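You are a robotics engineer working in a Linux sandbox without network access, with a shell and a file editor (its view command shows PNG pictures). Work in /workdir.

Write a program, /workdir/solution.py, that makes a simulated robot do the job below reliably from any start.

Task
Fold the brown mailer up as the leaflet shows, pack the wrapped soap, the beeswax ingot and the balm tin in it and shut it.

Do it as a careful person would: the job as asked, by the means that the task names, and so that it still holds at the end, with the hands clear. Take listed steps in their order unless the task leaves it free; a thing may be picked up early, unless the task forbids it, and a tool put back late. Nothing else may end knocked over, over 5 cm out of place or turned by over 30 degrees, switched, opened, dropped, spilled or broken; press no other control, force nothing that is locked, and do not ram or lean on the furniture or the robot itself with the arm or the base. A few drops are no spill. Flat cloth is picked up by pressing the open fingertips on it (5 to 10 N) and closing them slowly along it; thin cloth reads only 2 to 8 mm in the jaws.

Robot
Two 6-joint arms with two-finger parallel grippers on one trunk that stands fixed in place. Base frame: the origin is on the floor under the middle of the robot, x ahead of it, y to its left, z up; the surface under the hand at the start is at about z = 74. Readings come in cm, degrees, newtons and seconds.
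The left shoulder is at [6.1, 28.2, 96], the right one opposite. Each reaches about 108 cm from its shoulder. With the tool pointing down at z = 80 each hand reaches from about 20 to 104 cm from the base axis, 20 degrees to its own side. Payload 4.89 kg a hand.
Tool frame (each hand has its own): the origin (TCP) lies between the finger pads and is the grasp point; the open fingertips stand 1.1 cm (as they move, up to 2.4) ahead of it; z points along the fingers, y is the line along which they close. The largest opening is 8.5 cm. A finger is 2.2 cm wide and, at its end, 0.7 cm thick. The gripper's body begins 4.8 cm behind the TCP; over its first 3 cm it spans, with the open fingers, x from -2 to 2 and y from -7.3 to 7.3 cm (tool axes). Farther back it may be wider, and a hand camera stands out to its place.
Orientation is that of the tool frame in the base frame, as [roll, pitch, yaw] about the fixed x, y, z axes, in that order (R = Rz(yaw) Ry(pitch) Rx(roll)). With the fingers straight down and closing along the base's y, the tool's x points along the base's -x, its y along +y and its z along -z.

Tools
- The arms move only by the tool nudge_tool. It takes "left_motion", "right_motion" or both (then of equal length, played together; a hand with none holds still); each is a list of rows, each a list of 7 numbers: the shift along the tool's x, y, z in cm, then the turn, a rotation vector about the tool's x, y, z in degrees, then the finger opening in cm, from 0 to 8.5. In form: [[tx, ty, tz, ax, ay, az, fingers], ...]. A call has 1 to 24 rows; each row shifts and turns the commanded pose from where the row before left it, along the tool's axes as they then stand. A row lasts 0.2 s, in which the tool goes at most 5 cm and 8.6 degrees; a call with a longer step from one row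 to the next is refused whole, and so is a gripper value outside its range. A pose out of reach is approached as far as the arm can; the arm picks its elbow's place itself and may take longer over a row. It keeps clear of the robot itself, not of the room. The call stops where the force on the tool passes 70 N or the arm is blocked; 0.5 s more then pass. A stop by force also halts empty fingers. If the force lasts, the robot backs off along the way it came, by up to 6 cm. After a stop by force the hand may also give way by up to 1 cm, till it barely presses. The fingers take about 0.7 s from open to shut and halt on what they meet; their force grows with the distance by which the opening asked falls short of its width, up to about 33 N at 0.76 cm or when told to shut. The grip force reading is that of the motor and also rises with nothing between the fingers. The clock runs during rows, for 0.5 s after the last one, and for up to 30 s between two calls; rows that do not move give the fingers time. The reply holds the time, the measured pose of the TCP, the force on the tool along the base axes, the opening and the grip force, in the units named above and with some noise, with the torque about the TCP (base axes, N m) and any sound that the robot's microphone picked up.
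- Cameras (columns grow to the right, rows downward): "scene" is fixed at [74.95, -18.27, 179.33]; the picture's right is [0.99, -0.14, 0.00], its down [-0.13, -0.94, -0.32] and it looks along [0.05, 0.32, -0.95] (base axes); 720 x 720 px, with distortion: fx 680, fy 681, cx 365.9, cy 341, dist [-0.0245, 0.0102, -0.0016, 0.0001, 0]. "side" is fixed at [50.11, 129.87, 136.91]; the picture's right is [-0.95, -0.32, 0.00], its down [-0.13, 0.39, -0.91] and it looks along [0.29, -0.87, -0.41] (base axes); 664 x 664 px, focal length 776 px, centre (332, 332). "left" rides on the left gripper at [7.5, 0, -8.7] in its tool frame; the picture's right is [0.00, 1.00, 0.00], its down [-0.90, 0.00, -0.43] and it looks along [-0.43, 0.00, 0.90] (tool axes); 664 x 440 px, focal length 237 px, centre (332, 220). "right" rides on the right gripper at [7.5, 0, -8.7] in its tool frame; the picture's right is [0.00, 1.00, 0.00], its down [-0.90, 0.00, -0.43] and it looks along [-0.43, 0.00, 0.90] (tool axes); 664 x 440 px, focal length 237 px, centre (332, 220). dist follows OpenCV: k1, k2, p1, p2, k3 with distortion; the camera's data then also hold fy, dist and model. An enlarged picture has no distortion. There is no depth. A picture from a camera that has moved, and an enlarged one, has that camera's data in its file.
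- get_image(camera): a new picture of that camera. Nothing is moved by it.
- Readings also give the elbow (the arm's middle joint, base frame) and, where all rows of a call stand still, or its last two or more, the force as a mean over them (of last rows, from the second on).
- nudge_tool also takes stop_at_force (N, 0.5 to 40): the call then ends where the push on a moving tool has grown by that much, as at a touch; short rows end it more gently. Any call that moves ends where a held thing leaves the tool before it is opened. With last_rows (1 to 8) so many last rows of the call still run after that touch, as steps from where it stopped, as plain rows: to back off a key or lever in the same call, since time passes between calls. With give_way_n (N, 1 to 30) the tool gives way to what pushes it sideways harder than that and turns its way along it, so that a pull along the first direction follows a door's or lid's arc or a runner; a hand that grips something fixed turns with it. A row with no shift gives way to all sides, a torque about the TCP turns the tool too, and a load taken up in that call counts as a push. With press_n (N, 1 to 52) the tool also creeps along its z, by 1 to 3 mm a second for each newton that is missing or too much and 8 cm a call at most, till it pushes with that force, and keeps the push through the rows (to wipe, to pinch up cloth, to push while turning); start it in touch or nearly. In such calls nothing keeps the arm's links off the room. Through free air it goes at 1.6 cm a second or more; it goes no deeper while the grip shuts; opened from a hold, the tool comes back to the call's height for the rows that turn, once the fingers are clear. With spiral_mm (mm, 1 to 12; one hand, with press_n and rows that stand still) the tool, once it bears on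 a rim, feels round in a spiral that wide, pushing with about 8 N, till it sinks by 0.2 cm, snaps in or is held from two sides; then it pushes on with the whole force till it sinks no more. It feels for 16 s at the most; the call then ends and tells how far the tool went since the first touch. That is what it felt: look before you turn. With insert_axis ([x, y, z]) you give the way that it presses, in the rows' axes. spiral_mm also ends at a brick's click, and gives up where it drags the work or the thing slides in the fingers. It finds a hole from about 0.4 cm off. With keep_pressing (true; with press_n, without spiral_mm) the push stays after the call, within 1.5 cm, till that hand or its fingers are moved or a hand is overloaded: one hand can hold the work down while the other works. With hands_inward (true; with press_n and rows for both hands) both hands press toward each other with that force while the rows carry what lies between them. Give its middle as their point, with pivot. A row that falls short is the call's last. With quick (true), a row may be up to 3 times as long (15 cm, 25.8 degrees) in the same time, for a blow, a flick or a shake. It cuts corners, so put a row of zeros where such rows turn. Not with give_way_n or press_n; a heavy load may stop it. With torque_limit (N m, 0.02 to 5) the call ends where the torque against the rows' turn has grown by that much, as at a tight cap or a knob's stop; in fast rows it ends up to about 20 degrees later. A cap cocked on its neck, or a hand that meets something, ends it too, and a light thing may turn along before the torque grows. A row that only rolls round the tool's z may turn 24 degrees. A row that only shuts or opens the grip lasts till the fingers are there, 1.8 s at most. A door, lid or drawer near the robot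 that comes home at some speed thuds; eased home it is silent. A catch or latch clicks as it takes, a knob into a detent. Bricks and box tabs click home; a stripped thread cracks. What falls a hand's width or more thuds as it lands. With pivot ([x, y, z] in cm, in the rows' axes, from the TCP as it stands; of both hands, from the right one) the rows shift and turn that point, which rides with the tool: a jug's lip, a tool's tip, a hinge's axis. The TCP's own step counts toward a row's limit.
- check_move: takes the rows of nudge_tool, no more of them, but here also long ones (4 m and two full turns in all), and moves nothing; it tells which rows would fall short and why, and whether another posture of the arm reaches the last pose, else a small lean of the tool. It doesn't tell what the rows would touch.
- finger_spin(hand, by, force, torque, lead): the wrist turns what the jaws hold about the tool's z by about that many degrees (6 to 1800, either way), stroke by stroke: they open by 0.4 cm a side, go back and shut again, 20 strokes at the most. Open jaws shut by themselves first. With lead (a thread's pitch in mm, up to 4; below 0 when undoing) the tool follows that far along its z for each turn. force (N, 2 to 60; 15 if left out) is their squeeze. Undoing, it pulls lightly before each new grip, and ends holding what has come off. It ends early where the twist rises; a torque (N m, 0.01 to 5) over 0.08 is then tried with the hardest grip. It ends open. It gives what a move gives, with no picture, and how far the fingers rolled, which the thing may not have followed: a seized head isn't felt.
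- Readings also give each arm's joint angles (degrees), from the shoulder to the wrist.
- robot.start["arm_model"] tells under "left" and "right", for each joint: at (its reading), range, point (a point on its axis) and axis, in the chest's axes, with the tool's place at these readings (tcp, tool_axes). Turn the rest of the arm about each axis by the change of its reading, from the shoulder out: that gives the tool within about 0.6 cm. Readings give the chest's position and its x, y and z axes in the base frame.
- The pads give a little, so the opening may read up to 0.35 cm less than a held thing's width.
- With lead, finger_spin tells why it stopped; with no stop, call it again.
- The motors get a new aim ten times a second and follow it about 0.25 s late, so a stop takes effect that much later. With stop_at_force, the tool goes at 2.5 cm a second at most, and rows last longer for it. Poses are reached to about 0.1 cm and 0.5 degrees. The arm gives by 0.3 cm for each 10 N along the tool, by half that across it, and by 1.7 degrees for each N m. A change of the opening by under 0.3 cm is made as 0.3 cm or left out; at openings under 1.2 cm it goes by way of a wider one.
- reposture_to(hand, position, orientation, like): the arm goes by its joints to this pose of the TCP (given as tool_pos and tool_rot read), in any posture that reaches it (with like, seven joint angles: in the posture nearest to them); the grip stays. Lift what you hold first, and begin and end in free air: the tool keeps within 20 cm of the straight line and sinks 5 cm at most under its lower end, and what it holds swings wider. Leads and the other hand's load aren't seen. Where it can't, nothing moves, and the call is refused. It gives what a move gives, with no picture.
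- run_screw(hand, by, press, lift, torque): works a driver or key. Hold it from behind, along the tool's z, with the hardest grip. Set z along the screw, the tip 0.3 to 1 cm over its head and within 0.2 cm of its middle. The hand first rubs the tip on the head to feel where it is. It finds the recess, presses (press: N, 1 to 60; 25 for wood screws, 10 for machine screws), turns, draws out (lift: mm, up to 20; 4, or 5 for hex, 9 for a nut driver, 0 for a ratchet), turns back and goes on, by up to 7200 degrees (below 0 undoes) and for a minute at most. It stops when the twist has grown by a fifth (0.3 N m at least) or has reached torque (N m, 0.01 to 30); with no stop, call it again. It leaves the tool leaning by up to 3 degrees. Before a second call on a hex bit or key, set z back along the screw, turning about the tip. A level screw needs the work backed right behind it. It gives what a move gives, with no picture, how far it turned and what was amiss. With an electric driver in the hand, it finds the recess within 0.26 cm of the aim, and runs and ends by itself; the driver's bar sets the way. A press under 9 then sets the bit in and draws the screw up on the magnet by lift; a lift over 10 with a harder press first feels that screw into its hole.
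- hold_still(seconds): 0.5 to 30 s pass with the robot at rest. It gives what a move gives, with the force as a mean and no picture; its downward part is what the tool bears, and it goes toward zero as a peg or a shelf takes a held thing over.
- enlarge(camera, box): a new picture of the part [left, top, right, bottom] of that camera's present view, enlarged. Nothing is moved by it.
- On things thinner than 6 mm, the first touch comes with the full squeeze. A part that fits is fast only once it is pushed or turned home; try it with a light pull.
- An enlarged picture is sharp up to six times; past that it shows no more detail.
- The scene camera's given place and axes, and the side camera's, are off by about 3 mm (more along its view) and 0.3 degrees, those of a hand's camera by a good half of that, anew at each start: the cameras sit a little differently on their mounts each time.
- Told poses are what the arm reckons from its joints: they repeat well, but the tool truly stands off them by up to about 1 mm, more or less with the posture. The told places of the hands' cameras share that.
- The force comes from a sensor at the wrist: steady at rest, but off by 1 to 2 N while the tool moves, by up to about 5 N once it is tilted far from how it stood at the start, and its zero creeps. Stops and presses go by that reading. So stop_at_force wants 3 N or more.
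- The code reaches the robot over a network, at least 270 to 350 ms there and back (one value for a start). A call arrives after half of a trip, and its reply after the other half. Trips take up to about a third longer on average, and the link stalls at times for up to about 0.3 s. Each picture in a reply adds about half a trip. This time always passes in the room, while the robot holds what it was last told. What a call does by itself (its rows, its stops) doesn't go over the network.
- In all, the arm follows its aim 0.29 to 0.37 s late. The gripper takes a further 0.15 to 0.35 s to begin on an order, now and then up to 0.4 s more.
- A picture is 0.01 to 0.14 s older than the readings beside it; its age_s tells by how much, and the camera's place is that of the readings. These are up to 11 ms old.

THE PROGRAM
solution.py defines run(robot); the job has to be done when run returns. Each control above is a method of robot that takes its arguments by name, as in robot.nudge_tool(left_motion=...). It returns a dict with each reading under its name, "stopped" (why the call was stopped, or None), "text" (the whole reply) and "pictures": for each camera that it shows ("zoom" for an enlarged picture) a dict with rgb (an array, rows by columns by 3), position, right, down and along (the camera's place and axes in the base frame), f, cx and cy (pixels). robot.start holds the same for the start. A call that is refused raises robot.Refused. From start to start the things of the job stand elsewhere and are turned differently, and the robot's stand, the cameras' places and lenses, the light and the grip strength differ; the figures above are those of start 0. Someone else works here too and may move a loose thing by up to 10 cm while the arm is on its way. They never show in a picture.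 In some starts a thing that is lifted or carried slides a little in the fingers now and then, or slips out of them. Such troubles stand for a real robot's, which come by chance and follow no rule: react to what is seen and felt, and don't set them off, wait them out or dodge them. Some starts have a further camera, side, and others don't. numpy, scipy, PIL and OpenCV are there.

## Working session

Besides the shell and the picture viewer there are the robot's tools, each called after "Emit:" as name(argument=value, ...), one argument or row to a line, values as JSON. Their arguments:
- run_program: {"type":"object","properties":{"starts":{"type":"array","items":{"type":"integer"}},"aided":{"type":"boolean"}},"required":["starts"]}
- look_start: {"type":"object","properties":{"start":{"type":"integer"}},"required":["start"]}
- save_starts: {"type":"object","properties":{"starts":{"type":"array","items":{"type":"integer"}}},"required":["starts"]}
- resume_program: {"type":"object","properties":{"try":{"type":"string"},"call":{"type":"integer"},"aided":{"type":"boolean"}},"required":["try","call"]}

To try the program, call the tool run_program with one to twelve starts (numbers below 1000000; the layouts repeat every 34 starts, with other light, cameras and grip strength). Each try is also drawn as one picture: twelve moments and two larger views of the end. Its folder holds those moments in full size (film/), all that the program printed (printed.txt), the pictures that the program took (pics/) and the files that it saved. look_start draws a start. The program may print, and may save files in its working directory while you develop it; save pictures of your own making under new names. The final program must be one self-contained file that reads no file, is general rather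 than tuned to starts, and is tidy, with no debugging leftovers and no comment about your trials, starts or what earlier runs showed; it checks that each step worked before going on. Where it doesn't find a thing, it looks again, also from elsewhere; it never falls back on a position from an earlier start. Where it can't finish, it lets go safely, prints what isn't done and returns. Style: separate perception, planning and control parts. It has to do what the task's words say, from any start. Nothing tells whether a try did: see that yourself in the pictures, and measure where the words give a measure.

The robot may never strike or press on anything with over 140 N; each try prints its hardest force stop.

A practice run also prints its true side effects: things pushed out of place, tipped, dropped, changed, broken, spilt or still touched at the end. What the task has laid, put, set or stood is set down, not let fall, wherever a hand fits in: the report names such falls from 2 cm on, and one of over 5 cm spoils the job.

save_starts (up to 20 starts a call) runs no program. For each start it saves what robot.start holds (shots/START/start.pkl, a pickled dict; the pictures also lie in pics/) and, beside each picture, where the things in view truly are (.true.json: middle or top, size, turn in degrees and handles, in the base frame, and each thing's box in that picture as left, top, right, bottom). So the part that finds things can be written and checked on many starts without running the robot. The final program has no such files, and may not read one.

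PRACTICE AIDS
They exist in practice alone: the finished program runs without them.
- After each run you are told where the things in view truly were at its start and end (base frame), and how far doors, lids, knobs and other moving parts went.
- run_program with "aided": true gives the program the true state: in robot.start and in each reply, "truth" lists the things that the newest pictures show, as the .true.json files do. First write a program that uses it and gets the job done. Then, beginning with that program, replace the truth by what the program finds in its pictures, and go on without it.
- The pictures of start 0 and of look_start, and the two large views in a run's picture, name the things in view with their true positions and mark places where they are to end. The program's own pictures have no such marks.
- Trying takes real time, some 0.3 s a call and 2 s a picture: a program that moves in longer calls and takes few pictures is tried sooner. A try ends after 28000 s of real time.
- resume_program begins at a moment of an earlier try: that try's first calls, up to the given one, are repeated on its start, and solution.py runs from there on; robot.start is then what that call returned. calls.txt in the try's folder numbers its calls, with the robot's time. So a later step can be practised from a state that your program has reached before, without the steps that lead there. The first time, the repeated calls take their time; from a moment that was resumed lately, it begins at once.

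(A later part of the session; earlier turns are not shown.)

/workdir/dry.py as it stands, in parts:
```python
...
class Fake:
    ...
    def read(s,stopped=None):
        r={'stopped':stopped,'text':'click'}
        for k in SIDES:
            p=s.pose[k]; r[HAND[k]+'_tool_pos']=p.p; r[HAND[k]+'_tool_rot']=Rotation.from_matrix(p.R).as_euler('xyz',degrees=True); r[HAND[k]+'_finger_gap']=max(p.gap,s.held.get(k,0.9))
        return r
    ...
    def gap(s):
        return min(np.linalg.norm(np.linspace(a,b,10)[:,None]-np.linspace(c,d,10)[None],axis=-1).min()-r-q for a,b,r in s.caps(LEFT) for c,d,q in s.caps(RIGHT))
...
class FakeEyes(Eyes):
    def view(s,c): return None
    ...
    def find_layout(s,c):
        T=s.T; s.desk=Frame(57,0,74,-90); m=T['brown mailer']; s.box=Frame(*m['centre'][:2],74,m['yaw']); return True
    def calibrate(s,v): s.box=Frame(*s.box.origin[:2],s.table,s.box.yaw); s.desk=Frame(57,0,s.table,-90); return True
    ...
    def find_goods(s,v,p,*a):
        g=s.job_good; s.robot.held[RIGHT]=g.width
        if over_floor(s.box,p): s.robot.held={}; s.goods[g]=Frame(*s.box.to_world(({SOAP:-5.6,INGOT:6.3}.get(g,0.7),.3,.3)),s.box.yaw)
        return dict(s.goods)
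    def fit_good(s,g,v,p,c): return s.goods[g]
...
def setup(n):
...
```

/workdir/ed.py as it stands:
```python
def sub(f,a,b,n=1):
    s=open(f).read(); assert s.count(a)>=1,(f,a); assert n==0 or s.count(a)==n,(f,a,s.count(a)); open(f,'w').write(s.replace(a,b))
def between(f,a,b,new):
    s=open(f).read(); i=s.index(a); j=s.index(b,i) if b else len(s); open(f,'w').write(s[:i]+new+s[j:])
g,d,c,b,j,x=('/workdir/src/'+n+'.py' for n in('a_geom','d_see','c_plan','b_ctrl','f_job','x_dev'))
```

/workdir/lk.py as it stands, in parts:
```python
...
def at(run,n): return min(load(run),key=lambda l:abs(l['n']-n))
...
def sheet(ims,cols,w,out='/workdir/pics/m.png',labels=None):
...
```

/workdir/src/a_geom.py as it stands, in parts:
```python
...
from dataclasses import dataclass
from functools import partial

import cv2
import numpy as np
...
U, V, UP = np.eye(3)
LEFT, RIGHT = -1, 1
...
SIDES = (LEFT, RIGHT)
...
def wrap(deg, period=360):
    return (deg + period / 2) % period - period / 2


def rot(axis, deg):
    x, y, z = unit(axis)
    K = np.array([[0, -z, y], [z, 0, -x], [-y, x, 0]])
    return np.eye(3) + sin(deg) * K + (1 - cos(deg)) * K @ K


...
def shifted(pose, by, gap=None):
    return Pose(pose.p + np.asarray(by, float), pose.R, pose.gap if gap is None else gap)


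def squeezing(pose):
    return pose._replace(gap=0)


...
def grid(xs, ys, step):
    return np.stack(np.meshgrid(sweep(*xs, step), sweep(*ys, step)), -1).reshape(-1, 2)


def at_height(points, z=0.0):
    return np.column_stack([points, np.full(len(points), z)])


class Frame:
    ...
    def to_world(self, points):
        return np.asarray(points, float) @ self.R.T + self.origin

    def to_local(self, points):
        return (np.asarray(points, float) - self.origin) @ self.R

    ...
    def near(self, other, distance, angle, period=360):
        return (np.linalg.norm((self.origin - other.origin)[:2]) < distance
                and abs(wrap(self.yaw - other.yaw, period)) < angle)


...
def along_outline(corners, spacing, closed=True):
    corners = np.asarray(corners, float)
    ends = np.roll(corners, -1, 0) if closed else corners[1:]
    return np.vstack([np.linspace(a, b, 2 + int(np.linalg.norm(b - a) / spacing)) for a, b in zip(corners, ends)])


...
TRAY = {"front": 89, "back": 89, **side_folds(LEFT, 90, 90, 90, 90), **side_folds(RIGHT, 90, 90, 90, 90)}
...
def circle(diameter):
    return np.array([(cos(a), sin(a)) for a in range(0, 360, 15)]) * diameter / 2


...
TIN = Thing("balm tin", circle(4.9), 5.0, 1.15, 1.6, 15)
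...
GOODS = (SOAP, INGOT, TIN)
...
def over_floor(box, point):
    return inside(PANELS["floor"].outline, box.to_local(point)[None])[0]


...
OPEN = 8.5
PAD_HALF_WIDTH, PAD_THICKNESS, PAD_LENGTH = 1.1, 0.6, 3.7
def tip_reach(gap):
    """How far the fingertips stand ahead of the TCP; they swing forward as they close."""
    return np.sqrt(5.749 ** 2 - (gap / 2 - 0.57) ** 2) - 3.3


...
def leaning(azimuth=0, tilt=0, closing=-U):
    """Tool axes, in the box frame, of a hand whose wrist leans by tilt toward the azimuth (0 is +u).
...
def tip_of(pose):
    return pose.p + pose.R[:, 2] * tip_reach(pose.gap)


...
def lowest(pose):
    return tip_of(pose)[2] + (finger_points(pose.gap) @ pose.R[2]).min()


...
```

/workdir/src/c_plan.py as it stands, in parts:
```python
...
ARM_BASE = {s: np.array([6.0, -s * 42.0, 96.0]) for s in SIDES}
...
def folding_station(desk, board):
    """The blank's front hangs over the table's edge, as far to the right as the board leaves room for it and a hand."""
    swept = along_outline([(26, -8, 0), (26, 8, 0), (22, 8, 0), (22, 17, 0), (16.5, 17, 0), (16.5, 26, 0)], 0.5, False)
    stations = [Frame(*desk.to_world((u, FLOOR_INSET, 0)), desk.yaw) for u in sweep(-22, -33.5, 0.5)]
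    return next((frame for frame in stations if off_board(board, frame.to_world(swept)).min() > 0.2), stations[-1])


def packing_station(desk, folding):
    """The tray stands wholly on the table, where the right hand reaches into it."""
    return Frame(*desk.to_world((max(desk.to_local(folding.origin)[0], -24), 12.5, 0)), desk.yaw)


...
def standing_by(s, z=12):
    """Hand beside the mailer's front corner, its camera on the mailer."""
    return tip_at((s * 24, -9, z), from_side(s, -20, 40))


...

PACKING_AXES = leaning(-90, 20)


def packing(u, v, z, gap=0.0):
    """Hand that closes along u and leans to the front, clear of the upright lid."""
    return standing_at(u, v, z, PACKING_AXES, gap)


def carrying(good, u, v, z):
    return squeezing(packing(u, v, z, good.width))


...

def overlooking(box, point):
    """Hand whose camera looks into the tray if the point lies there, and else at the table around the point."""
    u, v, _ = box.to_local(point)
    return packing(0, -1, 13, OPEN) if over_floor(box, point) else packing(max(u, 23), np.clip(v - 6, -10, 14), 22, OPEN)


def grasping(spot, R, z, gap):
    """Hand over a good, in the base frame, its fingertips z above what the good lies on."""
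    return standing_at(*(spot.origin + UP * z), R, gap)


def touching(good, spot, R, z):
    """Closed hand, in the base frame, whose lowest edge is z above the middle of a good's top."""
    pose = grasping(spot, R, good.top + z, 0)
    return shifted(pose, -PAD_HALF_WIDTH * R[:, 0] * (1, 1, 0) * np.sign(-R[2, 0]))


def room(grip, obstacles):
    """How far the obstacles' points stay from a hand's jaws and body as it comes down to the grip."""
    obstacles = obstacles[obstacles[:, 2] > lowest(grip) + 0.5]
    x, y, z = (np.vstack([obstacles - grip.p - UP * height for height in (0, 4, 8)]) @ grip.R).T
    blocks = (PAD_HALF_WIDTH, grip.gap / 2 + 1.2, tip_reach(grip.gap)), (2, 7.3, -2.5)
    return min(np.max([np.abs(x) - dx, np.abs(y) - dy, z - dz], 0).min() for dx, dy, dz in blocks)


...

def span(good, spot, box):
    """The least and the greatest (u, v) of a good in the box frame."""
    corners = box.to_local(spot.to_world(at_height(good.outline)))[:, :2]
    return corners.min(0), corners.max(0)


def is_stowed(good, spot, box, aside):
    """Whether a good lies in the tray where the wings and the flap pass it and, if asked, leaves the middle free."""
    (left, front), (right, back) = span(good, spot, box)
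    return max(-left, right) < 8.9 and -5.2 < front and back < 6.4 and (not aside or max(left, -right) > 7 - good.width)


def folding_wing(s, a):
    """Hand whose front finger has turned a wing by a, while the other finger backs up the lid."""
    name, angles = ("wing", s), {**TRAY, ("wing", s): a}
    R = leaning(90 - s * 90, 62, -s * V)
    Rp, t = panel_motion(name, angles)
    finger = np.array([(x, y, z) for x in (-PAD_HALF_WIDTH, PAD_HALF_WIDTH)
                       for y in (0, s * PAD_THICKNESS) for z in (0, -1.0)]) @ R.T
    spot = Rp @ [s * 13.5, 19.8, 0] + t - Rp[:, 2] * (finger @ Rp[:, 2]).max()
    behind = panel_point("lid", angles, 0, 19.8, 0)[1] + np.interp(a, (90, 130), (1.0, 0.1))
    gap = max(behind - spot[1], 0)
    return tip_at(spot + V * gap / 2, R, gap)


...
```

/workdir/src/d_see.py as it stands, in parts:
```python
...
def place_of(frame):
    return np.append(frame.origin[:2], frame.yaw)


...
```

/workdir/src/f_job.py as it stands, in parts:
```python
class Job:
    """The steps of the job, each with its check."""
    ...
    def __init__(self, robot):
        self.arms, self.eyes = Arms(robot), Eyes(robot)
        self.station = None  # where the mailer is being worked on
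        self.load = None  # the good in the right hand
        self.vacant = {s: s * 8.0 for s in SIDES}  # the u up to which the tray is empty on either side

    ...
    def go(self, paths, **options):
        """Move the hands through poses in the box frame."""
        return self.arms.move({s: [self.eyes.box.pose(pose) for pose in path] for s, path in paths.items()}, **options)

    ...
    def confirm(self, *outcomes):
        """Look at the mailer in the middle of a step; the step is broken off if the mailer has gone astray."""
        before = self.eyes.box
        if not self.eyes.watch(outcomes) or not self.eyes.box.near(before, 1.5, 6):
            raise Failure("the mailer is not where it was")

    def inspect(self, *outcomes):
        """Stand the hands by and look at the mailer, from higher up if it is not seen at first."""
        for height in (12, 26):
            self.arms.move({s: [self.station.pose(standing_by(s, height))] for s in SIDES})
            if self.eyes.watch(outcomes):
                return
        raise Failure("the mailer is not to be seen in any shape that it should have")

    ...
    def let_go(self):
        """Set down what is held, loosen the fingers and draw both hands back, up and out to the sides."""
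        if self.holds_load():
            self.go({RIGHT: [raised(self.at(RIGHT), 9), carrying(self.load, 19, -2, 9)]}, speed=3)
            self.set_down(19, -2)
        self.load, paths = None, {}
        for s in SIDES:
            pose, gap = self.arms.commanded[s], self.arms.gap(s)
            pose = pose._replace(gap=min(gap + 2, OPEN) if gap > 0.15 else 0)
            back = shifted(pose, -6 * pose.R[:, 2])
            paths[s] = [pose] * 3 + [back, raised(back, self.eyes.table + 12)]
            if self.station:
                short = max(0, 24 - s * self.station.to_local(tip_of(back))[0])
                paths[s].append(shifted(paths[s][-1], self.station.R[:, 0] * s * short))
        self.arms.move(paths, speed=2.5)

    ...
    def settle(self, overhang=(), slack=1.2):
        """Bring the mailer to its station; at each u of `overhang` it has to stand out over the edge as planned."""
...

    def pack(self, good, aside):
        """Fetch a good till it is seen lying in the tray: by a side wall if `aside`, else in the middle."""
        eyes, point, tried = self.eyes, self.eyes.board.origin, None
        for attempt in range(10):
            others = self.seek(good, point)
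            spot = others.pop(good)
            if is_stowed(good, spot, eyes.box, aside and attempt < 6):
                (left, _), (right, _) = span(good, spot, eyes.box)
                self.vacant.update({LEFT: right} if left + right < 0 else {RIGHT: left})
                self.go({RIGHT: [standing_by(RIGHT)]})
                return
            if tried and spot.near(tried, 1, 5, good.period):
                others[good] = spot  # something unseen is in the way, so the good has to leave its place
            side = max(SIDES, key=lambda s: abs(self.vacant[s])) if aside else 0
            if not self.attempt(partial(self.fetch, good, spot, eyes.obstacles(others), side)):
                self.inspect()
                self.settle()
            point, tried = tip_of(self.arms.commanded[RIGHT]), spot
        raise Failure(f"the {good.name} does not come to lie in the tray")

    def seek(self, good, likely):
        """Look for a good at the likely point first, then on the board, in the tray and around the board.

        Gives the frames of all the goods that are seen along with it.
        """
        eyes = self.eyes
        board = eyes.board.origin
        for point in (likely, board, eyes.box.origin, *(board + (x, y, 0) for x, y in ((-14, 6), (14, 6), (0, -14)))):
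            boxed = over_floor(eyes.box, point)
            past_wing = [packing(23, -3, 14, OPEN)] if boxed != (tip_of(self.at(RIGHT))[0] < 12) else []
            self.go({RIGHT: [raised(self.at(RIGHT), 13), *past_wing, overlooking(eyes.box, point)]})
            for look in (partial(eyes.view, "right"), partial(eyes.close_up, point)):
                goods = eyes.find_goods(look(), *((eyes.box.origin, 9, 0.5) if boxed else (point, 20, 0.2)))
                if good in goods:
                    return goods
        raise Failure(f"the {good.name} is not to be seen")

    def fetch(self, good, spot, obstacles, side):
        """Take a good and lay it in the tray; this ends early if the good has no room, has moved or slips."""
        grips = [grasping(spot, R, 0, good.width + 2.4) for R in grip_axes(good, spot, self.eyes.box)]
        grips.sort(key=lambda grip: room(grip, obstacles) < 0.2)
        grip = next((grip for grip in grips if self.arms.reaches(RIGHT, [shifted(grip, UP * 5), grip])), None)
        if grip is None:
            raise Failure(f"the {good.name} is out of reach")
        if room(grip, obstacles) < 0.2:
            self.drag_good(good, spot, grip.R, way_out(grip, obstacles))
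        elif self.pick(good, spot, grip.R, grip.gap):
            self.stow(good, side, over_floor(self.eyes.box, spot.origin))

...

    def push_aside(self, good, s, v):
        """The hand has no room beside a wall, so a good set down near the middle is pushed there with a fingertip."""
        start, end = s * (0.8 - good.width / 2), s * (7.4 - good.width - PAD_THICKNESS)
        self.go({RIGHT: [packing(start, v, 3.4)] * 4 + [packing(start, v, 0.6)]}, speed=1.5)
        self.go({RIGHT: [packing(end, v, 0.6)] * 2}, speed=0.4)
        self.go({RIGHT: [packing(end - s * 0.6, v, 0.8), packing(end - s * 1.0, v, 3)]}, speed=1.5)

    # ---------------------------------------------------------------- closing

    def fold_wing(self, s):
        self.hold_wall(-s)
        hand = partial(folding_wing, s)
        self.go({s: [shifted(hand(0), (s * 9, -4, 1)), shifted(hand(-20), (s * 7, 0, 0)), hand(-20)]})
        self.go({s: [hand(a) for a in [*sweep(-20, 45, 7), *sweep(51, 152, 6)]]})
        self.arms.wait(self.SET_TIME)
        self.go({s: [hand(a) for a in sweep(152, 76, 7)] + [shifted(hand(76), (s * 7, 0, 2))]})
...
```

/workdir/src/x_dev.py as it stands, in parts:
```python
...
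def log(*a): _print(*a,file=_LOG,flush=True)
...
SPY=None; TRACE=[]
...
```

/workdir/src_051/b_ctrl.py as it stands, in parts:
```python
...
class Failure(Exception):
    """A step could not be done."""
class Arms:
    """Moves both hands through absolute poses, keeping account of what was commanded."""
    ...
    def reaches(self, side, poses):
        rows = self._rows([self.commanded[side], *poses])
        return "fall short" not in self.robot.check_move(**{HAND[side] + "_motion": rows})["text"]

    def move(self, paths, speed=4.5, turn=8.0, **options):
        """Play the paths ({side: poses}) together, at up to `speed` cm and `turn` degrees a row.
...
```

```bash
cd /workdir; python3 - <<'E'
exec(open('/workdir/ed.py').read())
sub(g,"from functools import partial\n","from functools import partial\nfrom itertools import product\n")
between(c,"def carrying(","def overlooking(",'''def carrying(width, u, v, z):
    return squeezing(packing(u, v, z, width))


def grips(good, spot, box, misses):
    """Ways to take a good, the handiest first: across its width with ever less play, then across its length.

    Each miss moves the next of these kinds to the front. Leaning toward the shoulder lengthens the reach.
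    """
    length = np.ptp(good.outline[:, 1])
    kinds = [(0, good.width, good.width + play) for play in (2.4, 1.2, 0.6)] + [(90, length, min(length + 2.4, OPEN))]
    headings = np.array([0, 45, -45] if good is TIN else [0, 180] + np.array(spot.yaw - box.yaw))
    axis = np.cross(UP, ARM_BASE[RIGHT] - spot.origin)
    return [Grip(grasping(spot, rot(axis, lean) @ rot(UP, box.yaw + turn) @ PACKING_AXES, 0, opening), width)
            for across, width, opening in np.roll(kinds, -misses, 0)
            for lean, turn in product((0, 5, 10, 15), sorted(wrap(headings + across), key=lambda turn: abs(turn - 15)))
            if abs(turn) < 140]


''')
sub(c,"PACKING_AXES = leaning(-90, 20)\n","PACKING_AXES = leaning(-90, 20)\nGrip = namedtuple(\"Grip\", \"pose width\")  # the open hand around a good, in the base frame, and what it will close on\n")
between(c,"def touching(","def span(",'''def room(pose, obstacles):
    """How far the obstacles' points stay from a hand's jaws and body as it comes down to the pose."""
    obstacles = obstacles[obstacles[:, 2] > lowest(pose) + 0.5]
    x, y, z = (np.vstack([obstacles - pose.p - UP * height for height in (0, 4, 8)]) @ pose.R).T
    blocks = (PAD_HALF_WIDTH, pose.gap / 2 + 0.8, tip_reach(pose.gap)), (2, 7.3, -2.5)
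    return min(np.max([np.abs(x) - dx, np.abs(y) - dy, z - dz], 0).min() for dx, dy, dz in blocks)


def way_out(good, spot, box, obstacles):
    """The shortest shift after which the handiest grip on a good has ample room."""
    pose = grips(good, spot, box, 0)[0].pose
    return max(at_height(grid((-9, 9), (-9, 9), 1)),
               key=lambda by: min(room(shifted(pose, by), obstacles), 1.5) - 0.03 * np.linalg.norm(by))


def way_round(start, others):
    """Points (u, v) by which a load gets from the start to the tray's side without passing over the other goods."""
    end = (23, -2)

    def cost(via):
        path = along_outline([start, via, end], 0.5, False)
        return 0.2 * len(path) + sum(np.maximum(8 - np.linalg.norm(path - other, axis=1), 0).sum() for other in others)

    return min(grid((25, 47), (-6, 20), 2), key=cost), end


''')
sub(j,"self.load = None  # the good in the right hand","self.load = None  # the width of the good in the right hand")
sub(j,'''carrying(self.load, 19, -2, 9)]}, speed=3)
            self.set_down(19, -2)''','''carrying(self.load, 21, -2, 9)]}, speed=3)
            self.set_down()''')
between(j,"    def pack(self","    def seek(",'''    def pack(self, good, aside):
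        """Fetch a good till it is seen lying in the tray: by a side wall if `aside`, else in the middle."""
        eyes, point, last, misses = self.eyes, self.eyes.board.origin, None, 0
        for attempt in range(12):
            others = self.seek(good, point)
            spot = others.pop(good)
            if is_stowed(good, spot, eyes.box, aside and attempt < 6):
                (left, _), (right, _) = span(good, spot, eyes.box)
                self.vacant.update({LEFT: right} if left + right < 0 else {RIGHT: left})
                self.go({RIGHT: [standing_by(RIGHT)]})
                return
            misses = misses + 1 if last and spot.near(last, 1, 5, good.period) else 0
            side = max(SIDES, key=lambda s: abs(self.vacant[s])) if aside else 0
            if not self.attempt(partial(self.fetch, good, spot, others, side, misses)):
                self.inspect()
                self.settle()
            point, last = tip_of(self.arms.commanded[RIGHT]), spot
        raise Failure(f"the {good.name} does not come to lie in the tray")

''')
between(j,"    def fetch(self","    # ---------------------------------------------------------------- closing",'''    def fetch(self, good, spot, others, side, misses):
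        """Take a good into the tray, or a step toward that if it is hemmed in; this ends early if it moves or slips."""
        arms, box, obstacles = self.arms, self.eyes.box, self.eyes.obstacles(others)
        ways = grips(good, spot, box, misses)
        roomy = [grip for grip in ways if room(grip.pose, obstacles) > 0.05]
        u, v, _ = box.to_local(spot.origin)
        boxed = over_floor(box, spot.origin)
        if boxed and not roomy:
            return self.push_aside(good, np.sign(u), u, v)
        grip = next((grip for grip in roomy + ways if arms.reaches(RIGHT, [shifted(grip.pose, UP * 5), grip.pose])), None)
        if grip is None:
            raise Failure(f"the {good.name} is out of reach")
        if not self.pick(good, spot, grip):
            return
        if grip.width > good.width:
            arms.move({RIGHT: [shifted(arms.commanded[RIGHT], way_out(good, spot, box, obstacles))]}, speed=2)
            self.set_down()
        else:
            places = [box.to_local(other.origin)[:2] for other in others.values()]
            self.stow(good, side, () if boxed else way_round((u, v), places))

    def pick(self, good, spot, grip):
        """Feel down astride a good, see that it is still there, and lift it. False if it was not."""
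        arms, eyes, (_, R, opening) = self.arms, self.eyes, grip.pose
        arms.move({RIGHT: [shifted(grip.pose, (-4, 0, 11)), shifted(grip.pose, UP * 5)]})
        seen = eyes.find_goods(eyes.view("right"), spot.origin, 9, 0.5).get(good)
        if not seen or not seen.near(spot, 1.5, 10, good.period):
            return False
        if good is not TIN:
            R = rot(UP, wrap(seen.yaw - spot.yaw, 180)) @ R
        arms.move({RIGHT: [grasping(seen, R, 4.5, opening)]})
        arms.move({RIGHT: [grasping(seen, R, -1.2, opening)]}, speed=0.3, stop_at_force=4)
        ground = lowest(arms.commanded[RIGHT]) - seen.origin[2]
        still = eyes.fit_good(good, eyes.view("right"), place_of(seen), 0.55)
        if ground > 1.2 or not still or not still.near(seen, 1.0, 10, good.period):
            return False
        hold = grasping(seen, R, ground + 0.25, grip.width)
        arms.move({RIGHT: [hold._replace(gap=opening)] + [squeezing(hold)] * 2})
        self.load = grip.width
        if not self.holds_load():
            self.load = None
            arms.move({RIGHT: [hold._replace(gap=opening)] * 3})
            return False
        arms.move({RIGHT: [shifted(squeezing(hold), UP * 3.6)]}, speed=1.5)
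        return True

    def holds_load(self):
        return self.load is not None and abs(self.arms.gap(RIGHT) - self.load) < 0.45

    def stow(self, good, side, route):
        """Carry the load along the route and over the wall, and leave it by that side of the tray or in its middle."""
        u = side * 2.2 if side else np.clip(np.mean([*self.vacant.values()]), -2.2, 2.2)
        v = 1.4 if good is TIN else 0.35
        if route:
            for path in ([(*point, 5) for point in route], [(19, 0, 9), (u, v, 9)]):
                if self.holds_load():
                    self.go({RIGHT: [carrying(good.width, *point) for point in path]}, speed=3)
            if self.holds_load():
                self.confirm()
        if self.holds_load():
            self.go({RIGHT: [carrying(good.width, u, v, min(7.5, lowest(self.at(RIGHT))))]}, speed=3)
        if self.set_down() and side:
            self.push_aside(good, side, u, v)

    def set_down(self):
        """Lower the load till it bears on something, and let it go. True if it was set on the floor."""
        for _ in range(2):
            pose = self.at(RIGHT)
            if self.holds_load() and lowest(pose) > 1.4:
                self.go({RIGHT: [shifted(pose, -UP * (lowest(pose) + 0.6))]}, speed=0.3, stop_at_force=4)
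        pose, held = self.at(RIGHT), self.holds_load()
        if held and lowest(pose) > 4.5:
            raise Failure("the load is caught on something")
        loose, self.load = shifted(pose, UP * 0.05, min(self.load + 0.8, OPEN)), None
        self.go({RIGHT: [loose] * 2 + [shifted(loose, UP * 2.7)]}, speed=1.5)
        return held and lowest(pose) < 1.4

    def push_aside(self, good, s, u, v):
        """The hand has no room beside a wall, so a good that lies at (u, v) is pushed there with a fingertip."""
        start, end = u - s * (good.width / 2 + 1.4), s * (7.4 - good.width - PAD_THICKNESS)
        self.go({RIGHT: [packing(start, v, 3.4)] * 4}, speed=1.5)
        if not self.go({RIGHT: [packing(start, v, 0.7)]}, speed=0.4, stop_at_force=6):
            self.go({RIGHT: [packing(end, v, 0.7)] * 2}, speed=0.4)
        self.go({RIGHT: [shifted(self.at(RIGHT), by) for by in ((-s * 0.6, 0, 0.2), (-s, 0, 2.4))]}, speed=1.5)

''')
E
cat > t2.py <<'E'
exec(open('dry.py').read().split("if __name__")[0])
from lk import sheet
ims=[]
for n in range(34):
    r,j=setup(n); e=j.eyes; e.find_layout(0); e.calibrate(0); st=packing_station(e.desk,folding_station(e.desk,e.board)); e.box=st; e.angles={**TRAY,'lid':2}
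    im=np.full((230,330,3),255,np.uint8); P=lambda p:np.int32(np.array(p)[...,:2]*[5,-5]+[20,160])
    for p in st.to_local(e.obstacles(e.goods)): cv2.circle(im,tuple(P(p).tolist()),0,(0,0,0))
    cv2.line(im,(0,222),(330,222),(0,150,0))
    for g,col in zip(GOODS,((0,180,0),(230,160,0),(200,0,200))):
        sp=e.goods.pop(g); s=st.to_local(sp.origin)[:2]
        rt=way_round(s,[st.to_local(o.origin)[:2] for o in e.goods.values()])
        cv2.polylines(im,[P([s,*rt,(19,0)])],False,col,1,cv2.LINE_AA)
    ims.append(im)
sheet(ims,6,264,labels=range(34))
E
python3 t2.py
```

```text
(no output)
```

View /workdir/pics/m.png

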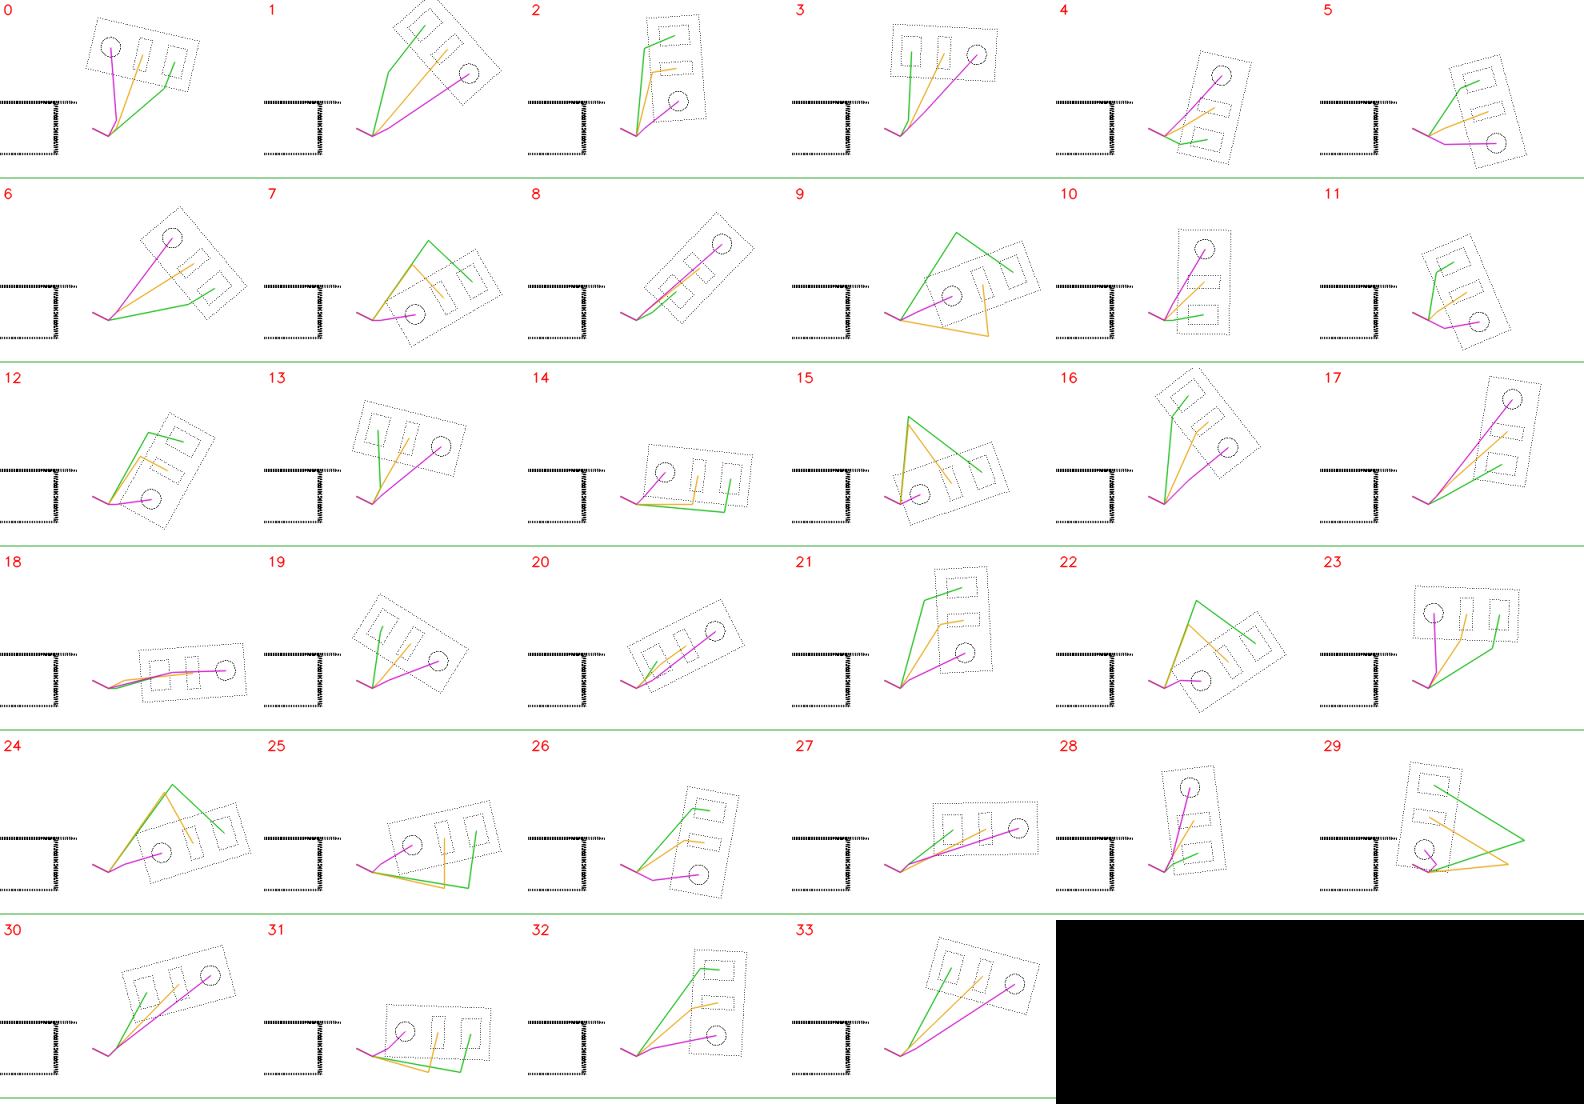

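```bash
cd /workdir; python3 - <<'E'
exec(open('/workdir/ed.py').read())
sub(c,'''        return 0.2 * len(path) + sum(np.maximum(8 - np.linalg.norm(path - other, axis=1), 0).sum() for other in others)
''','''        nearness = sum(np.maximum(8 - np.linalg.norm(path - other, axis=1), 0).sum() for other in others)
        return 0.4 * np.linalg.norm(np.diff(path, axis=0), axis=1).sum() + nearness
''')
E
python3 dry.py 29 15 9 24 2>&1 | tail -12 | cut -c1-160; ./mk dev e_res.py
```

```text
layout 29 y0 31.5 rows 2368 calls 195
   raise_back right ['pan 47.5']
   press<raise_back right ['pan 47.5']
   raise_front right ['pan 47.4']
layout 15 y0 27.0 rows 2311 calls 195
layout 9 y0 22.0 rows 2313 calls 195
layout 24 y0 22.0 rows 2330 calls 195
1692 solution.py
```

Emit:
resume_program(
  try="051_start29",
  call=208,
  aided=true,
)

```text
start 29: the program ran to its end; ended at 699 s after 92 calls; force stops 0; side effects: none; picture: runs/053_start29/film.png
truly, at the start (base frame, cm): brown mailer middle [75.8, 39.5, 74.1], turned -141.0 degrees; wrapped soap middle [89.3, -0.4, 75.8], turned -98.0 degrees; brown mailer inside top [76.0, 39.1, 74.3], turned -141.0 degrees; beeswax ingot middle [81.2, 0.7, 75.7], turned -98.0 degrees; balm tin middle [73.1, 1.9, 75.7], turned -98.0 degrees; brown mailer front wall middle [69.6, 47.0, 74.1], turned to 0.0 degrees (shut 90.0, open 0.0); brown mailer right front ear middle [59.7, 38.8, 74.1], turned to -0.0 degrees (shut 90.0, open 0.0); brown mailer right outer wall middle [65.1, 30.7, 74.1], turned to 0.0 degrees (shut 90.0, open 0.0); brown mailer right wall top middle [62.2, 28.4, 74.1], turned to 0.0 degrees (shut 90.0, open 0.0); brown mailer left front ear middle [79.6, 55.1, 74.1], turned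 to -0.0 degrees (shut 90.0, open 0.0); brown mailer right inner wall middle [59.4, 26.0, 74.1], turned to 0.0 degrees (shut 90.0, open 0.0); brown mailer back wall middle [82.0, 31.9, 74.1], turned to -0.0 degrees (shut 90.0, open 0.0); brown mailer left outer wall middle [86.4, 48.2, 74.1], turned to 0.0 degrees (shut 90.0, open 0.0); brown mailer right back ear middle [71.9, 23.8, 74.1], turned to 0.0 degrees (shut 90.0, open 0.0); brown mailer left wall top middle [89.3, 50.5, 74.1], turned to 0.0 degrees (shut 90.0, open 0.0); order board middle [81.2, 0.7, 74.4], turned -98.0 degrees
truly, at the end (base frame, cm): brown mailer middle [69.4, 24.0, 74.1], turned -90.0 degrees; wrapped soap middle [69.9, 30.3, 75.2], turned 178.0 degrees; brown mailer inside top [69.8, 24.0, 74.3], turned -90.0 degrees; beeswax ingot middle [70.1, 17.6, 75.1], turned -173.0 degrees; balm tin middle [70.9, 23.5, 75.1], turned -98.0 degrees; brown mailer right wall top middle [69.4, 14.0, 80.9], turned to 90.7 degrees (shut 90.0, open 0.0); brown mailer left wall top middle [69.4, 34.0, 80.9], turned to 93.0 degrees (shut 90.0, open 0.0); brown mailer left front ear middle [65.9, 34.0, 77.4], turned to 89.6 degrees (shut 90.0, open 0.0); brown mailer right outer wall middle [69.4, 13.6, 77.6], turned to 89.6 degrees (shut 90.0, open 0.0); brown mailer left outer wall middle [69.4, 34.3, 77.6], turned to 89.6 degrees (shut 90.0, open 0.0); brown mailer right inner wall middle [69.4, 14.3, 77.6], turned to 88.7 degrees (shut 90.0, open 0.0); brown mailer right lid wing middle [75.9, 12.2, 87.3], turned to -1.0 degrees (shut 90.0, open 0.0); brown mailer left lid wing middle [75.9, 35.7, 87.3], turned to 0.0 degrees (shut 90.0, open 0.0); brown mailer left inner wall middle [69.4, 33.6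, 77.6], turned to 86.4 degrees (shut 90.0, open 0.0); brown mailer left back ear middle [73.0, 34.0, 77.4], turned to 89.6 degrees (shut 90.0, open 0.0); order board middle [81.2, 0.7, 74.4], turned -98.0 degrees
truly, parts that move: brown mailer front wall turns from 90 (shut) to 0 (open) degrees: 0 at the start, 0 to 89.5 on the way, 89.5 at the end; brown mailer right front ear turns from 90 (shut) to 0 (open) degrees: -0 at the start, -0 to 89.6 on the way, 89.6 at the end; brown mailer right outer wall turns from 90 (shut) to 0 (open) degrees: 0 at the start, 0 to 89.6 on the way, 89.6 at the end; brown mailer right wall top turns from 90 (shut) to 0 (open) degrees: 0 at the start, 0 to 90.7 on the way, 90.7 at the end; brown mailer left front ear turns from 90 (shut) to 0 (open) degrees: -0 at the start, -0 to 89.6 on the way, 89.6 at the end; brown mailer right inner wall turns from 90 (shut) to 0 (open) degrees: 0 at the start, 0 to 88.7 on the way, 88.7 at the end; brown mailer back wall turns from 90 (shut) to 0 (open) degrees: -0 at the start, -0 to 89.6 on the way, 89.6 at the end; brown mailer left outer wall turns from 90 (shut) to 0 (open) degrees: 0 at the start, 0 to 89.6 on the way, 89.6 at the end
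The mailer is folded, packed and shut.
```

```bash
cd /workdir; sed 's/  */ /g' runs/053_start29/log.txt | grep -E "STEP|LOOK|TOUCH|LEFT|PRINT|Error|push_aside" | cut -c1-170 | head -50
```

```text
STEP 9 pack the wrapped soap after call 1
[3] LOOK seek<pack right | soap [24.4 20.2] 89 err 0.3 | ingot [23.2 12.1] 82 err 0.3 | tin [22. 3.8] 0 err 0.1 =1.00 =0.90 =0.51
[6] LOOK pick<fetch right | soap [23.5 17. ] 84 err 0.2 | ingot [23. 11.9] 81 err 0.2 =0.94 =0.99
[8] LOOK seek<pack right | soap [23.6 17.1] 85 err 0.1 | ingot [23.2 12. ] 82 err 0.2 | no tin [22. 3.7 1.8] =0.97 =0.87
[11] LOOK pick<fetch right | soap [23.6 17.1] 86 err 0.1 | ingot [23.1 12. ] 82 err 0.2 =0.97 =0.95
[13] pick<fetch t=530.9 TOUCH | r [23.6 17.15 1.29] F[1 0 0] g8.32 p22
[14] LOOK pick<fetch fit_good =0.79 wrapped soap right -> [86.04 0.39 -5. ] box [23.51 16.67 0.9 ] err [-0.36 0.19] 1
[18] set_down<fetch t=541.3 TOUCH | r [23.66 20.13 1.7 ] F[ 1 -1 1] g7.49 p21
[21] LOOK seek<pack right | soap [23.6 20.2] 85 err 0.2 | ingot [23.2 12. ] 82 err 0.2 | no tin [22. 3.7 1.8] =0.97 =0.83
[24] LOOK pick<fetch right | soap [23.5 20. ] 84 err 0.2 | ingot [23. 11.9] 81 err 0.2 =0.99 =0.95
[26] pick<fetch t=558.6 TOUCH | r [23.52 20.15 1.28] F[ 0 -1 2] g7.12 p14
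[27] LOOK pick<fetch fit_good =0.95 wrapped soap right -> [ 89.39 0.42 173.82] box [23.48 20.02 0.9 ] err [-0.01 0.22] -0
[34] LOOK confirm<stow watch s0.70 432 =0.71 -> True [ 69.45 23.99 -90.15] err [0.01 0.05] -0.1 
[37] set_down<stow t=583.1 TOUCH | r [-2.2 0.51 0.97] F[ 0 -1 0] g4.81 p42
[39] push_aside<stow t=587.7 | r [1.6 0.47 3.81] F[ 0 -1 -1] g0.0 p40
[40] push_aside<stow t=590.1 | r [1.59 0.46 1.1 ] F[0 0 0] g0.0 p40
[41] push_aside<stow t=593.2 | r [-1.97 0.45 1.19] F[ 2 -1 0] g0.0 p42
[42] push_aside<stow t=594.8 | r [-0.99 0.47 3.56] F[ 0 -1 -1] g0.0 p42
[44] LOOK seek<pack right | soap [-5.7 0.6] -4 err 0.1 =0.99
STEP 10 pack the beeswax ingot after call 45
[47] LOOK seek<pack right | ingot [23.2 12.1] 82 err 0.3 | tin [22.1 3.8] 0 err 0.1 =1.00 =0.90
[50] LOOK pick<fetch right | ingot [23. 11.8] 82 err 0.3 | tin [22. 3.7] -0 err 0.1 =1.00 =0.98
[52] pick<fetch t=616.5 TOUCH | r [23.02 11.92 1.29] F[ 0 -2 2] g5.56 p15
[53] LOOK pick<fetch fit_good =0.92 beeswax ingot right -> [ 81.13 1. 173.42] box [22.96 11.74 0.9 ] err [-0.07 0.3 ] 1
[60] LOOK confirm<stow watch s0.74 538 =0.78 -> True [ 69.47 23.97 -90.17] err [0.03 0.07] -0.2 
[62] set_down<stow t=638.8 TOUCH | r [2.09 0.47 0.91] F[ 1 -1 0] g3.2 p40
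[64] push_aside<stow t=643.3 | r [-0.82 0.44 3.79] F[ 1 -1 -1] g0.0 p42
[65] push_aside<stow t=645.7 | r [-0.91 0.51 1.15] F[ 1 -1 0] g0.0 p42
[66] push_aside<stow t=649.2 | r [3.55 0.49 1.1 ] F[ 0 -1 -1] g0.0 p39
[67] push_aside<stow t=650.9 | r [2.5 0.45 3.53] F[ 0 -1 -1] g0.0 p40
[69] LOOK seek<pack right | soap [-5.7 0.6] -4 err 0.1 | ingot [6.2 0.6] 7 err 0.1 =0.90 =0.99
STEP 11 pack the balm tin after call 70
[72] LOOK seek<pack right | ingot [6.5 0.5] 10 err 0.2 | tin [22. 3.7] 0 err 0.1 =1.00 =0.49
[75] LOOK pick<fetch right | tin [22. 3.8] 1 err 0.1 =1.00
[77] pick<fetch t=669.5 TOUCH | r [21.88 3.86 1.3 ] F[ 0 -1 0] g7.49 p26
[78] LOOK pick<fetch fit_good =1.00 balm tin right -> [73.17 1.95 0.36] box [22.01 3.77 0.9 ] err [0.07 0.05] -7
[85] LOOK confirm<stow watch s0.74 507 =0.76 -> True [ 69.44 23.96 -90.15] err [0.04 0.04] -0.1 
[88] set_down<stow t=690.3 TOUCH | r [0.46 1.61 0.84] F[0 0 0] g4.89 p40
[91] LOOK seek<pack right | soap [-6.3 0.6] -1 err 0.1 | ingot [6.3 0.7] 7 err 0.1 | tin [0.4 1.6] 0 err 0.1 =0.98 =1.00 =0.97
PRINT The mailer is folded, packed and shut.
```

```bash
cd /workdir; python3 - <<'E'
exec(open('/workdir/ed.py').read())
sub(j,'''                (left, _), (right, _) = span(good, spot, eyes.box)
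                self.vacant.update({LEFT: right} if left + right < 0 else {RIGHT: left})
''','''                u = eyes.box.to_local(spot.origin)[0]
                s = LEFT if u < 0 else RIGHT
                self.vacant[s] = u - s * (good.width / 2 + good.top / 2)
''')
sub(j,"self.vacant = {s: s * 8.0 for s in SIDES}  # the u up to which the tray is empty on either side","self.vacant = {s: s * 8.0 for s in SIDES}  # the u up to which the fingertips have room on either side of the tray")
between(c,"def span(","def folding_wing(",'''def is_stowed(good, spot, box, aside):
    """Whether a good lies in the tray where the wings and the flap pass it and, if asked, leaves the middle free."""
    u, v, _ = box.to_local(spot.to_world(at_height(good.outline))).T
    return (np.abs(u).max() < 8.9 and -5.2 < v.min() and v.max() < 6.4
            and (not aside or max(u.min(), -u.max()) > 6.8 - good.width))


''')
sub(j,"min(self.load + 0.8, OPEN)","min(self.load + 0.5, OPEN)")
sub(j,"ground + 0.25, grip.width","ground + 0.3, grip.width")
sub(j,"self.push_aside(good, np.sign(u), u, v)","self.push_aside(good, np.sign(u), u, v)")
sub(j,'''        start, end = u - s * (good.width / 2 + 1.4), s * (7.4 - good.width - PAD_THICKNESS)
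''','''        start, end, v = u - s * (good.width / 2 + 1.6), s * (6.8 - good.width), v + 0.45
''')
E
cat > src/e_drop.py <<'E'

_stow=Job.stow; _stepsA=Arms._steps; DROPPING=[None]
def _drop_stow(j,good,side,route):
    todo=DROPS.get(good.name.split()[1],[])
    DROPPING[0]=(todo.pop(0),good.width) if todo and route else None
    _stow(j,good,side,route); DROPPING[0]=None
def _drop_steps(a,paths,speed,turn):
    st=_stepsA(a,paths,speed,turn)
    if DROPPING[0] and RIGHT in paths:
        test,w=DROPPING[0]
        for i,s in enumerate(st):
            p=SPY.job.eyes.box.to_local(tip_of(s[RIGHT]._replace(gap=w)))
            if test(*p):
                log('DROP at',p); DROPPING[0]=None
                return st[:i]+[{RIGHT:k[RIGHT]._replace(gap=w+1.5)} for k in (st[i:i+3]+[st[min(i+2,len(st)-1)]]*3)]
    return st
Job.stow=_drop_stow; Arms._steps=_drop_steps
E
cat > src/e_d.py <<'E'
DROPS={'soap':[lambda u,v,z:u<17],'ingot':[lambda u,v,z:u<13],'tin':[lambda u,v,z:u<10]}
E
cat > pl <<'E'
#!/bin/bash
sed 's/  */ /g; s/<fetch//; s/<pack//; s/<stow//' /workdir/runs/$1*/log.txt | grep -E "STEP|LOOK (seek|pick)|TOUCH|LEFT|PRINT|Error|DROP|stopped" | sed 's/ F\[.*\] g/ g/; s/ t=[0-9.]*//; s/ -> \[[^]]*\]//' | cut -c1-150 | tail -n ${2:-60}
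E
chmod +x pl; ./mk dev e_res.py e_drop.py e_d.py
```

```text
1706 solution.py
```

Emit:
resume_program(
  try="051_start29",
  call=208,
  aided=true,
)

```text
start 29: the program ran to its end; ended at 811 s after 152 calls; force stops 0; side effects: order wax was dropped, not set down; beeswax ingot was let fall 7 cm into its place; picture: runs/054_start29/film.png
truly, at the start (base frame, cm): brown mailer middle [75.8, 39.5, 74.1], turned -141.0 degrees; wrapped soap middle [89.3, -0.4, 75.8], turned -98.0 degrees; brown mailer inside top [76.0, 39.1, 74.3], turned -141.0 degrees; beeswax ingot middle [81.2, 0.7, 75.7], turned -98.0 degrees; balm tin middle [73.1, 1.9, 75.7], turned -98.0 degrees; brown mailer front wall middle [69.6, 47.0, 74.1], turned to 0.0 degrees (shut 90.0, open 0.0); brown mailer right front ear middle [59.7, 38.8, 74.1], turned to -0.0 degrees (shut 90.0, open 0.0); brown mailer right outer wall middle [65.1, 30.7, 74.1], turned to 0.0 degrees (shut 90.0, open 0.0); brown mailer right wall top middle [62.2, 28.4, 74.1], turned to 0.0 degrees (shut 90.0, open 0.0); brown mailer left front ear middle [79.6, 55.1, 74.1], turned to -0.0 degrees (shut 90.0, open 0.0); brown mailer right inner wall middle [59.4, 26.0, 74.1], turned to 0.0 degrees (shut 90.0, open 0.0); brown mailer back wall middle [82.0, 31.9, 74.1], turned to -0.0 degrees (shut 90.0, open 0.0); brown mailer left outer wall middle [86.4, 48.2, 74.1], turned to 0.0 degrees (shut 90.0, open 0.0); brown mailer right back ear middle [71.9, 23.8, 74.1], turned to 0.0 degrees (shut 90.0, open 0.0); brown mailer left wall top middle [89.3, 50.5, 74.1], turned to 0.0 degrees (shut 90.0, open 0.0); order board middle [81.2, 0.7, 74.4], turned -98.0 degrees
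truly, at the end (base frame, cm): brown mailer middle [70.2, 20.4, 74.1], turned -86.0 degrees; wrapped soap middle [69.2, 25.4, 75.2], turned -174.0 degrees; brown mailer inside top [70.6, 20.4, 74.3], turned -86.0 degrees; beeswax ingot middle [69.0, 8.2, 74.8], turned -176.0 degrees; balm tin middle [73.4, -0.1, 75.7], turned -94.0 degrees; brown mailer right wall top middle [70.9, 10.4, 80.9], turned to 92.7 degrees (shut 90.0, open 0.0); brown mailer right lid wing middle [77.5, 9.1, 87.3], turned to -1.0 degrees (shut 90.0, open 0.0); brown mailer right outer wall middle [70.9, 10.0, 77.6], turned to 89.6 degrees (shut 90.0, open 0.0); brown mailer right inner wall middle [70.9, 10.7, 77.6], turned to 86.7 degrees (shut 90.0, open 0.0); order board middle [81.5, -0.6, 74.4], turned -93.0 degrees; brown mailer front wall middle [63.8, 19.9, 77.5], turned to 89.5 degrees (shut 90.0, open 0.0); brown mailer lid middle [76.6, 20.8, 87.2], turned to -0.1 degrees (shut 90.0, open 0.0); brown mailer back wall middle [76.6, 20.8, 77.6], turned to 89.8 degrees (shut 90.0, open 0.0); brown mailer tuck flap middle [76.6, 20.8, 96.5], turned to 0.9 degrees (shut 90.0, open 0.0); brown mailer left lid wing middle [75.8, 32.5, 87.3], turned to 0.0 degrees (shut 90.0, open 0.0); brown mailer left wall top middle [69.5, 30.4, 80.9], turned to 93.0 degrees (shut 90.0, open 0.0)
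truly, parts that move: brown mailer front wall turns from 90 (shut) to 0 (open) degrees: 0 at the start, 0 to 89.5 on the way, 89.5 at the end; brown mailer right front ear turns from 90 (shut) to 0 (open) degrees: -0 at the start, -0 to 89.6 on the way, 89.6 at the end; brown mailer right outer wall turns from 90 (shut) to 0 (open) degrees: 0 at the start, 0 to 89.6 on the way, 89.6 at the end; brown mailer right wall top turns from 90 (shut) to 0 (open) degrees: 0 at the start, 0 to 93.8 on the way, 92.7 at the end; brown mailer left front ear turns from 90 (shut) to 0 (open) degrees: -0 at the start, -0 to 89.6 on the way, 89.6 at the end; brown mailer right inner wall turns from 90 (shut) to 0 (open) degrees: 0 at the start, 0 to 91.9 on the way, 86.7 at the end; brown mailer back wall turns from 90 (shut) to 0 (open) degrees: -0 at the start, -0 to 89.8 on the way, 89.8 at the end; brown mailer left outer wall turns from 90 (shut) to 0 (open) degrees: 0 at the start, 0 to 89.6 on the way, 89.6 at the end
Giving up: the beeswax ingot does not come to lie in the tray. Not done: pack the beeswax ingot; pack the balm tin
```

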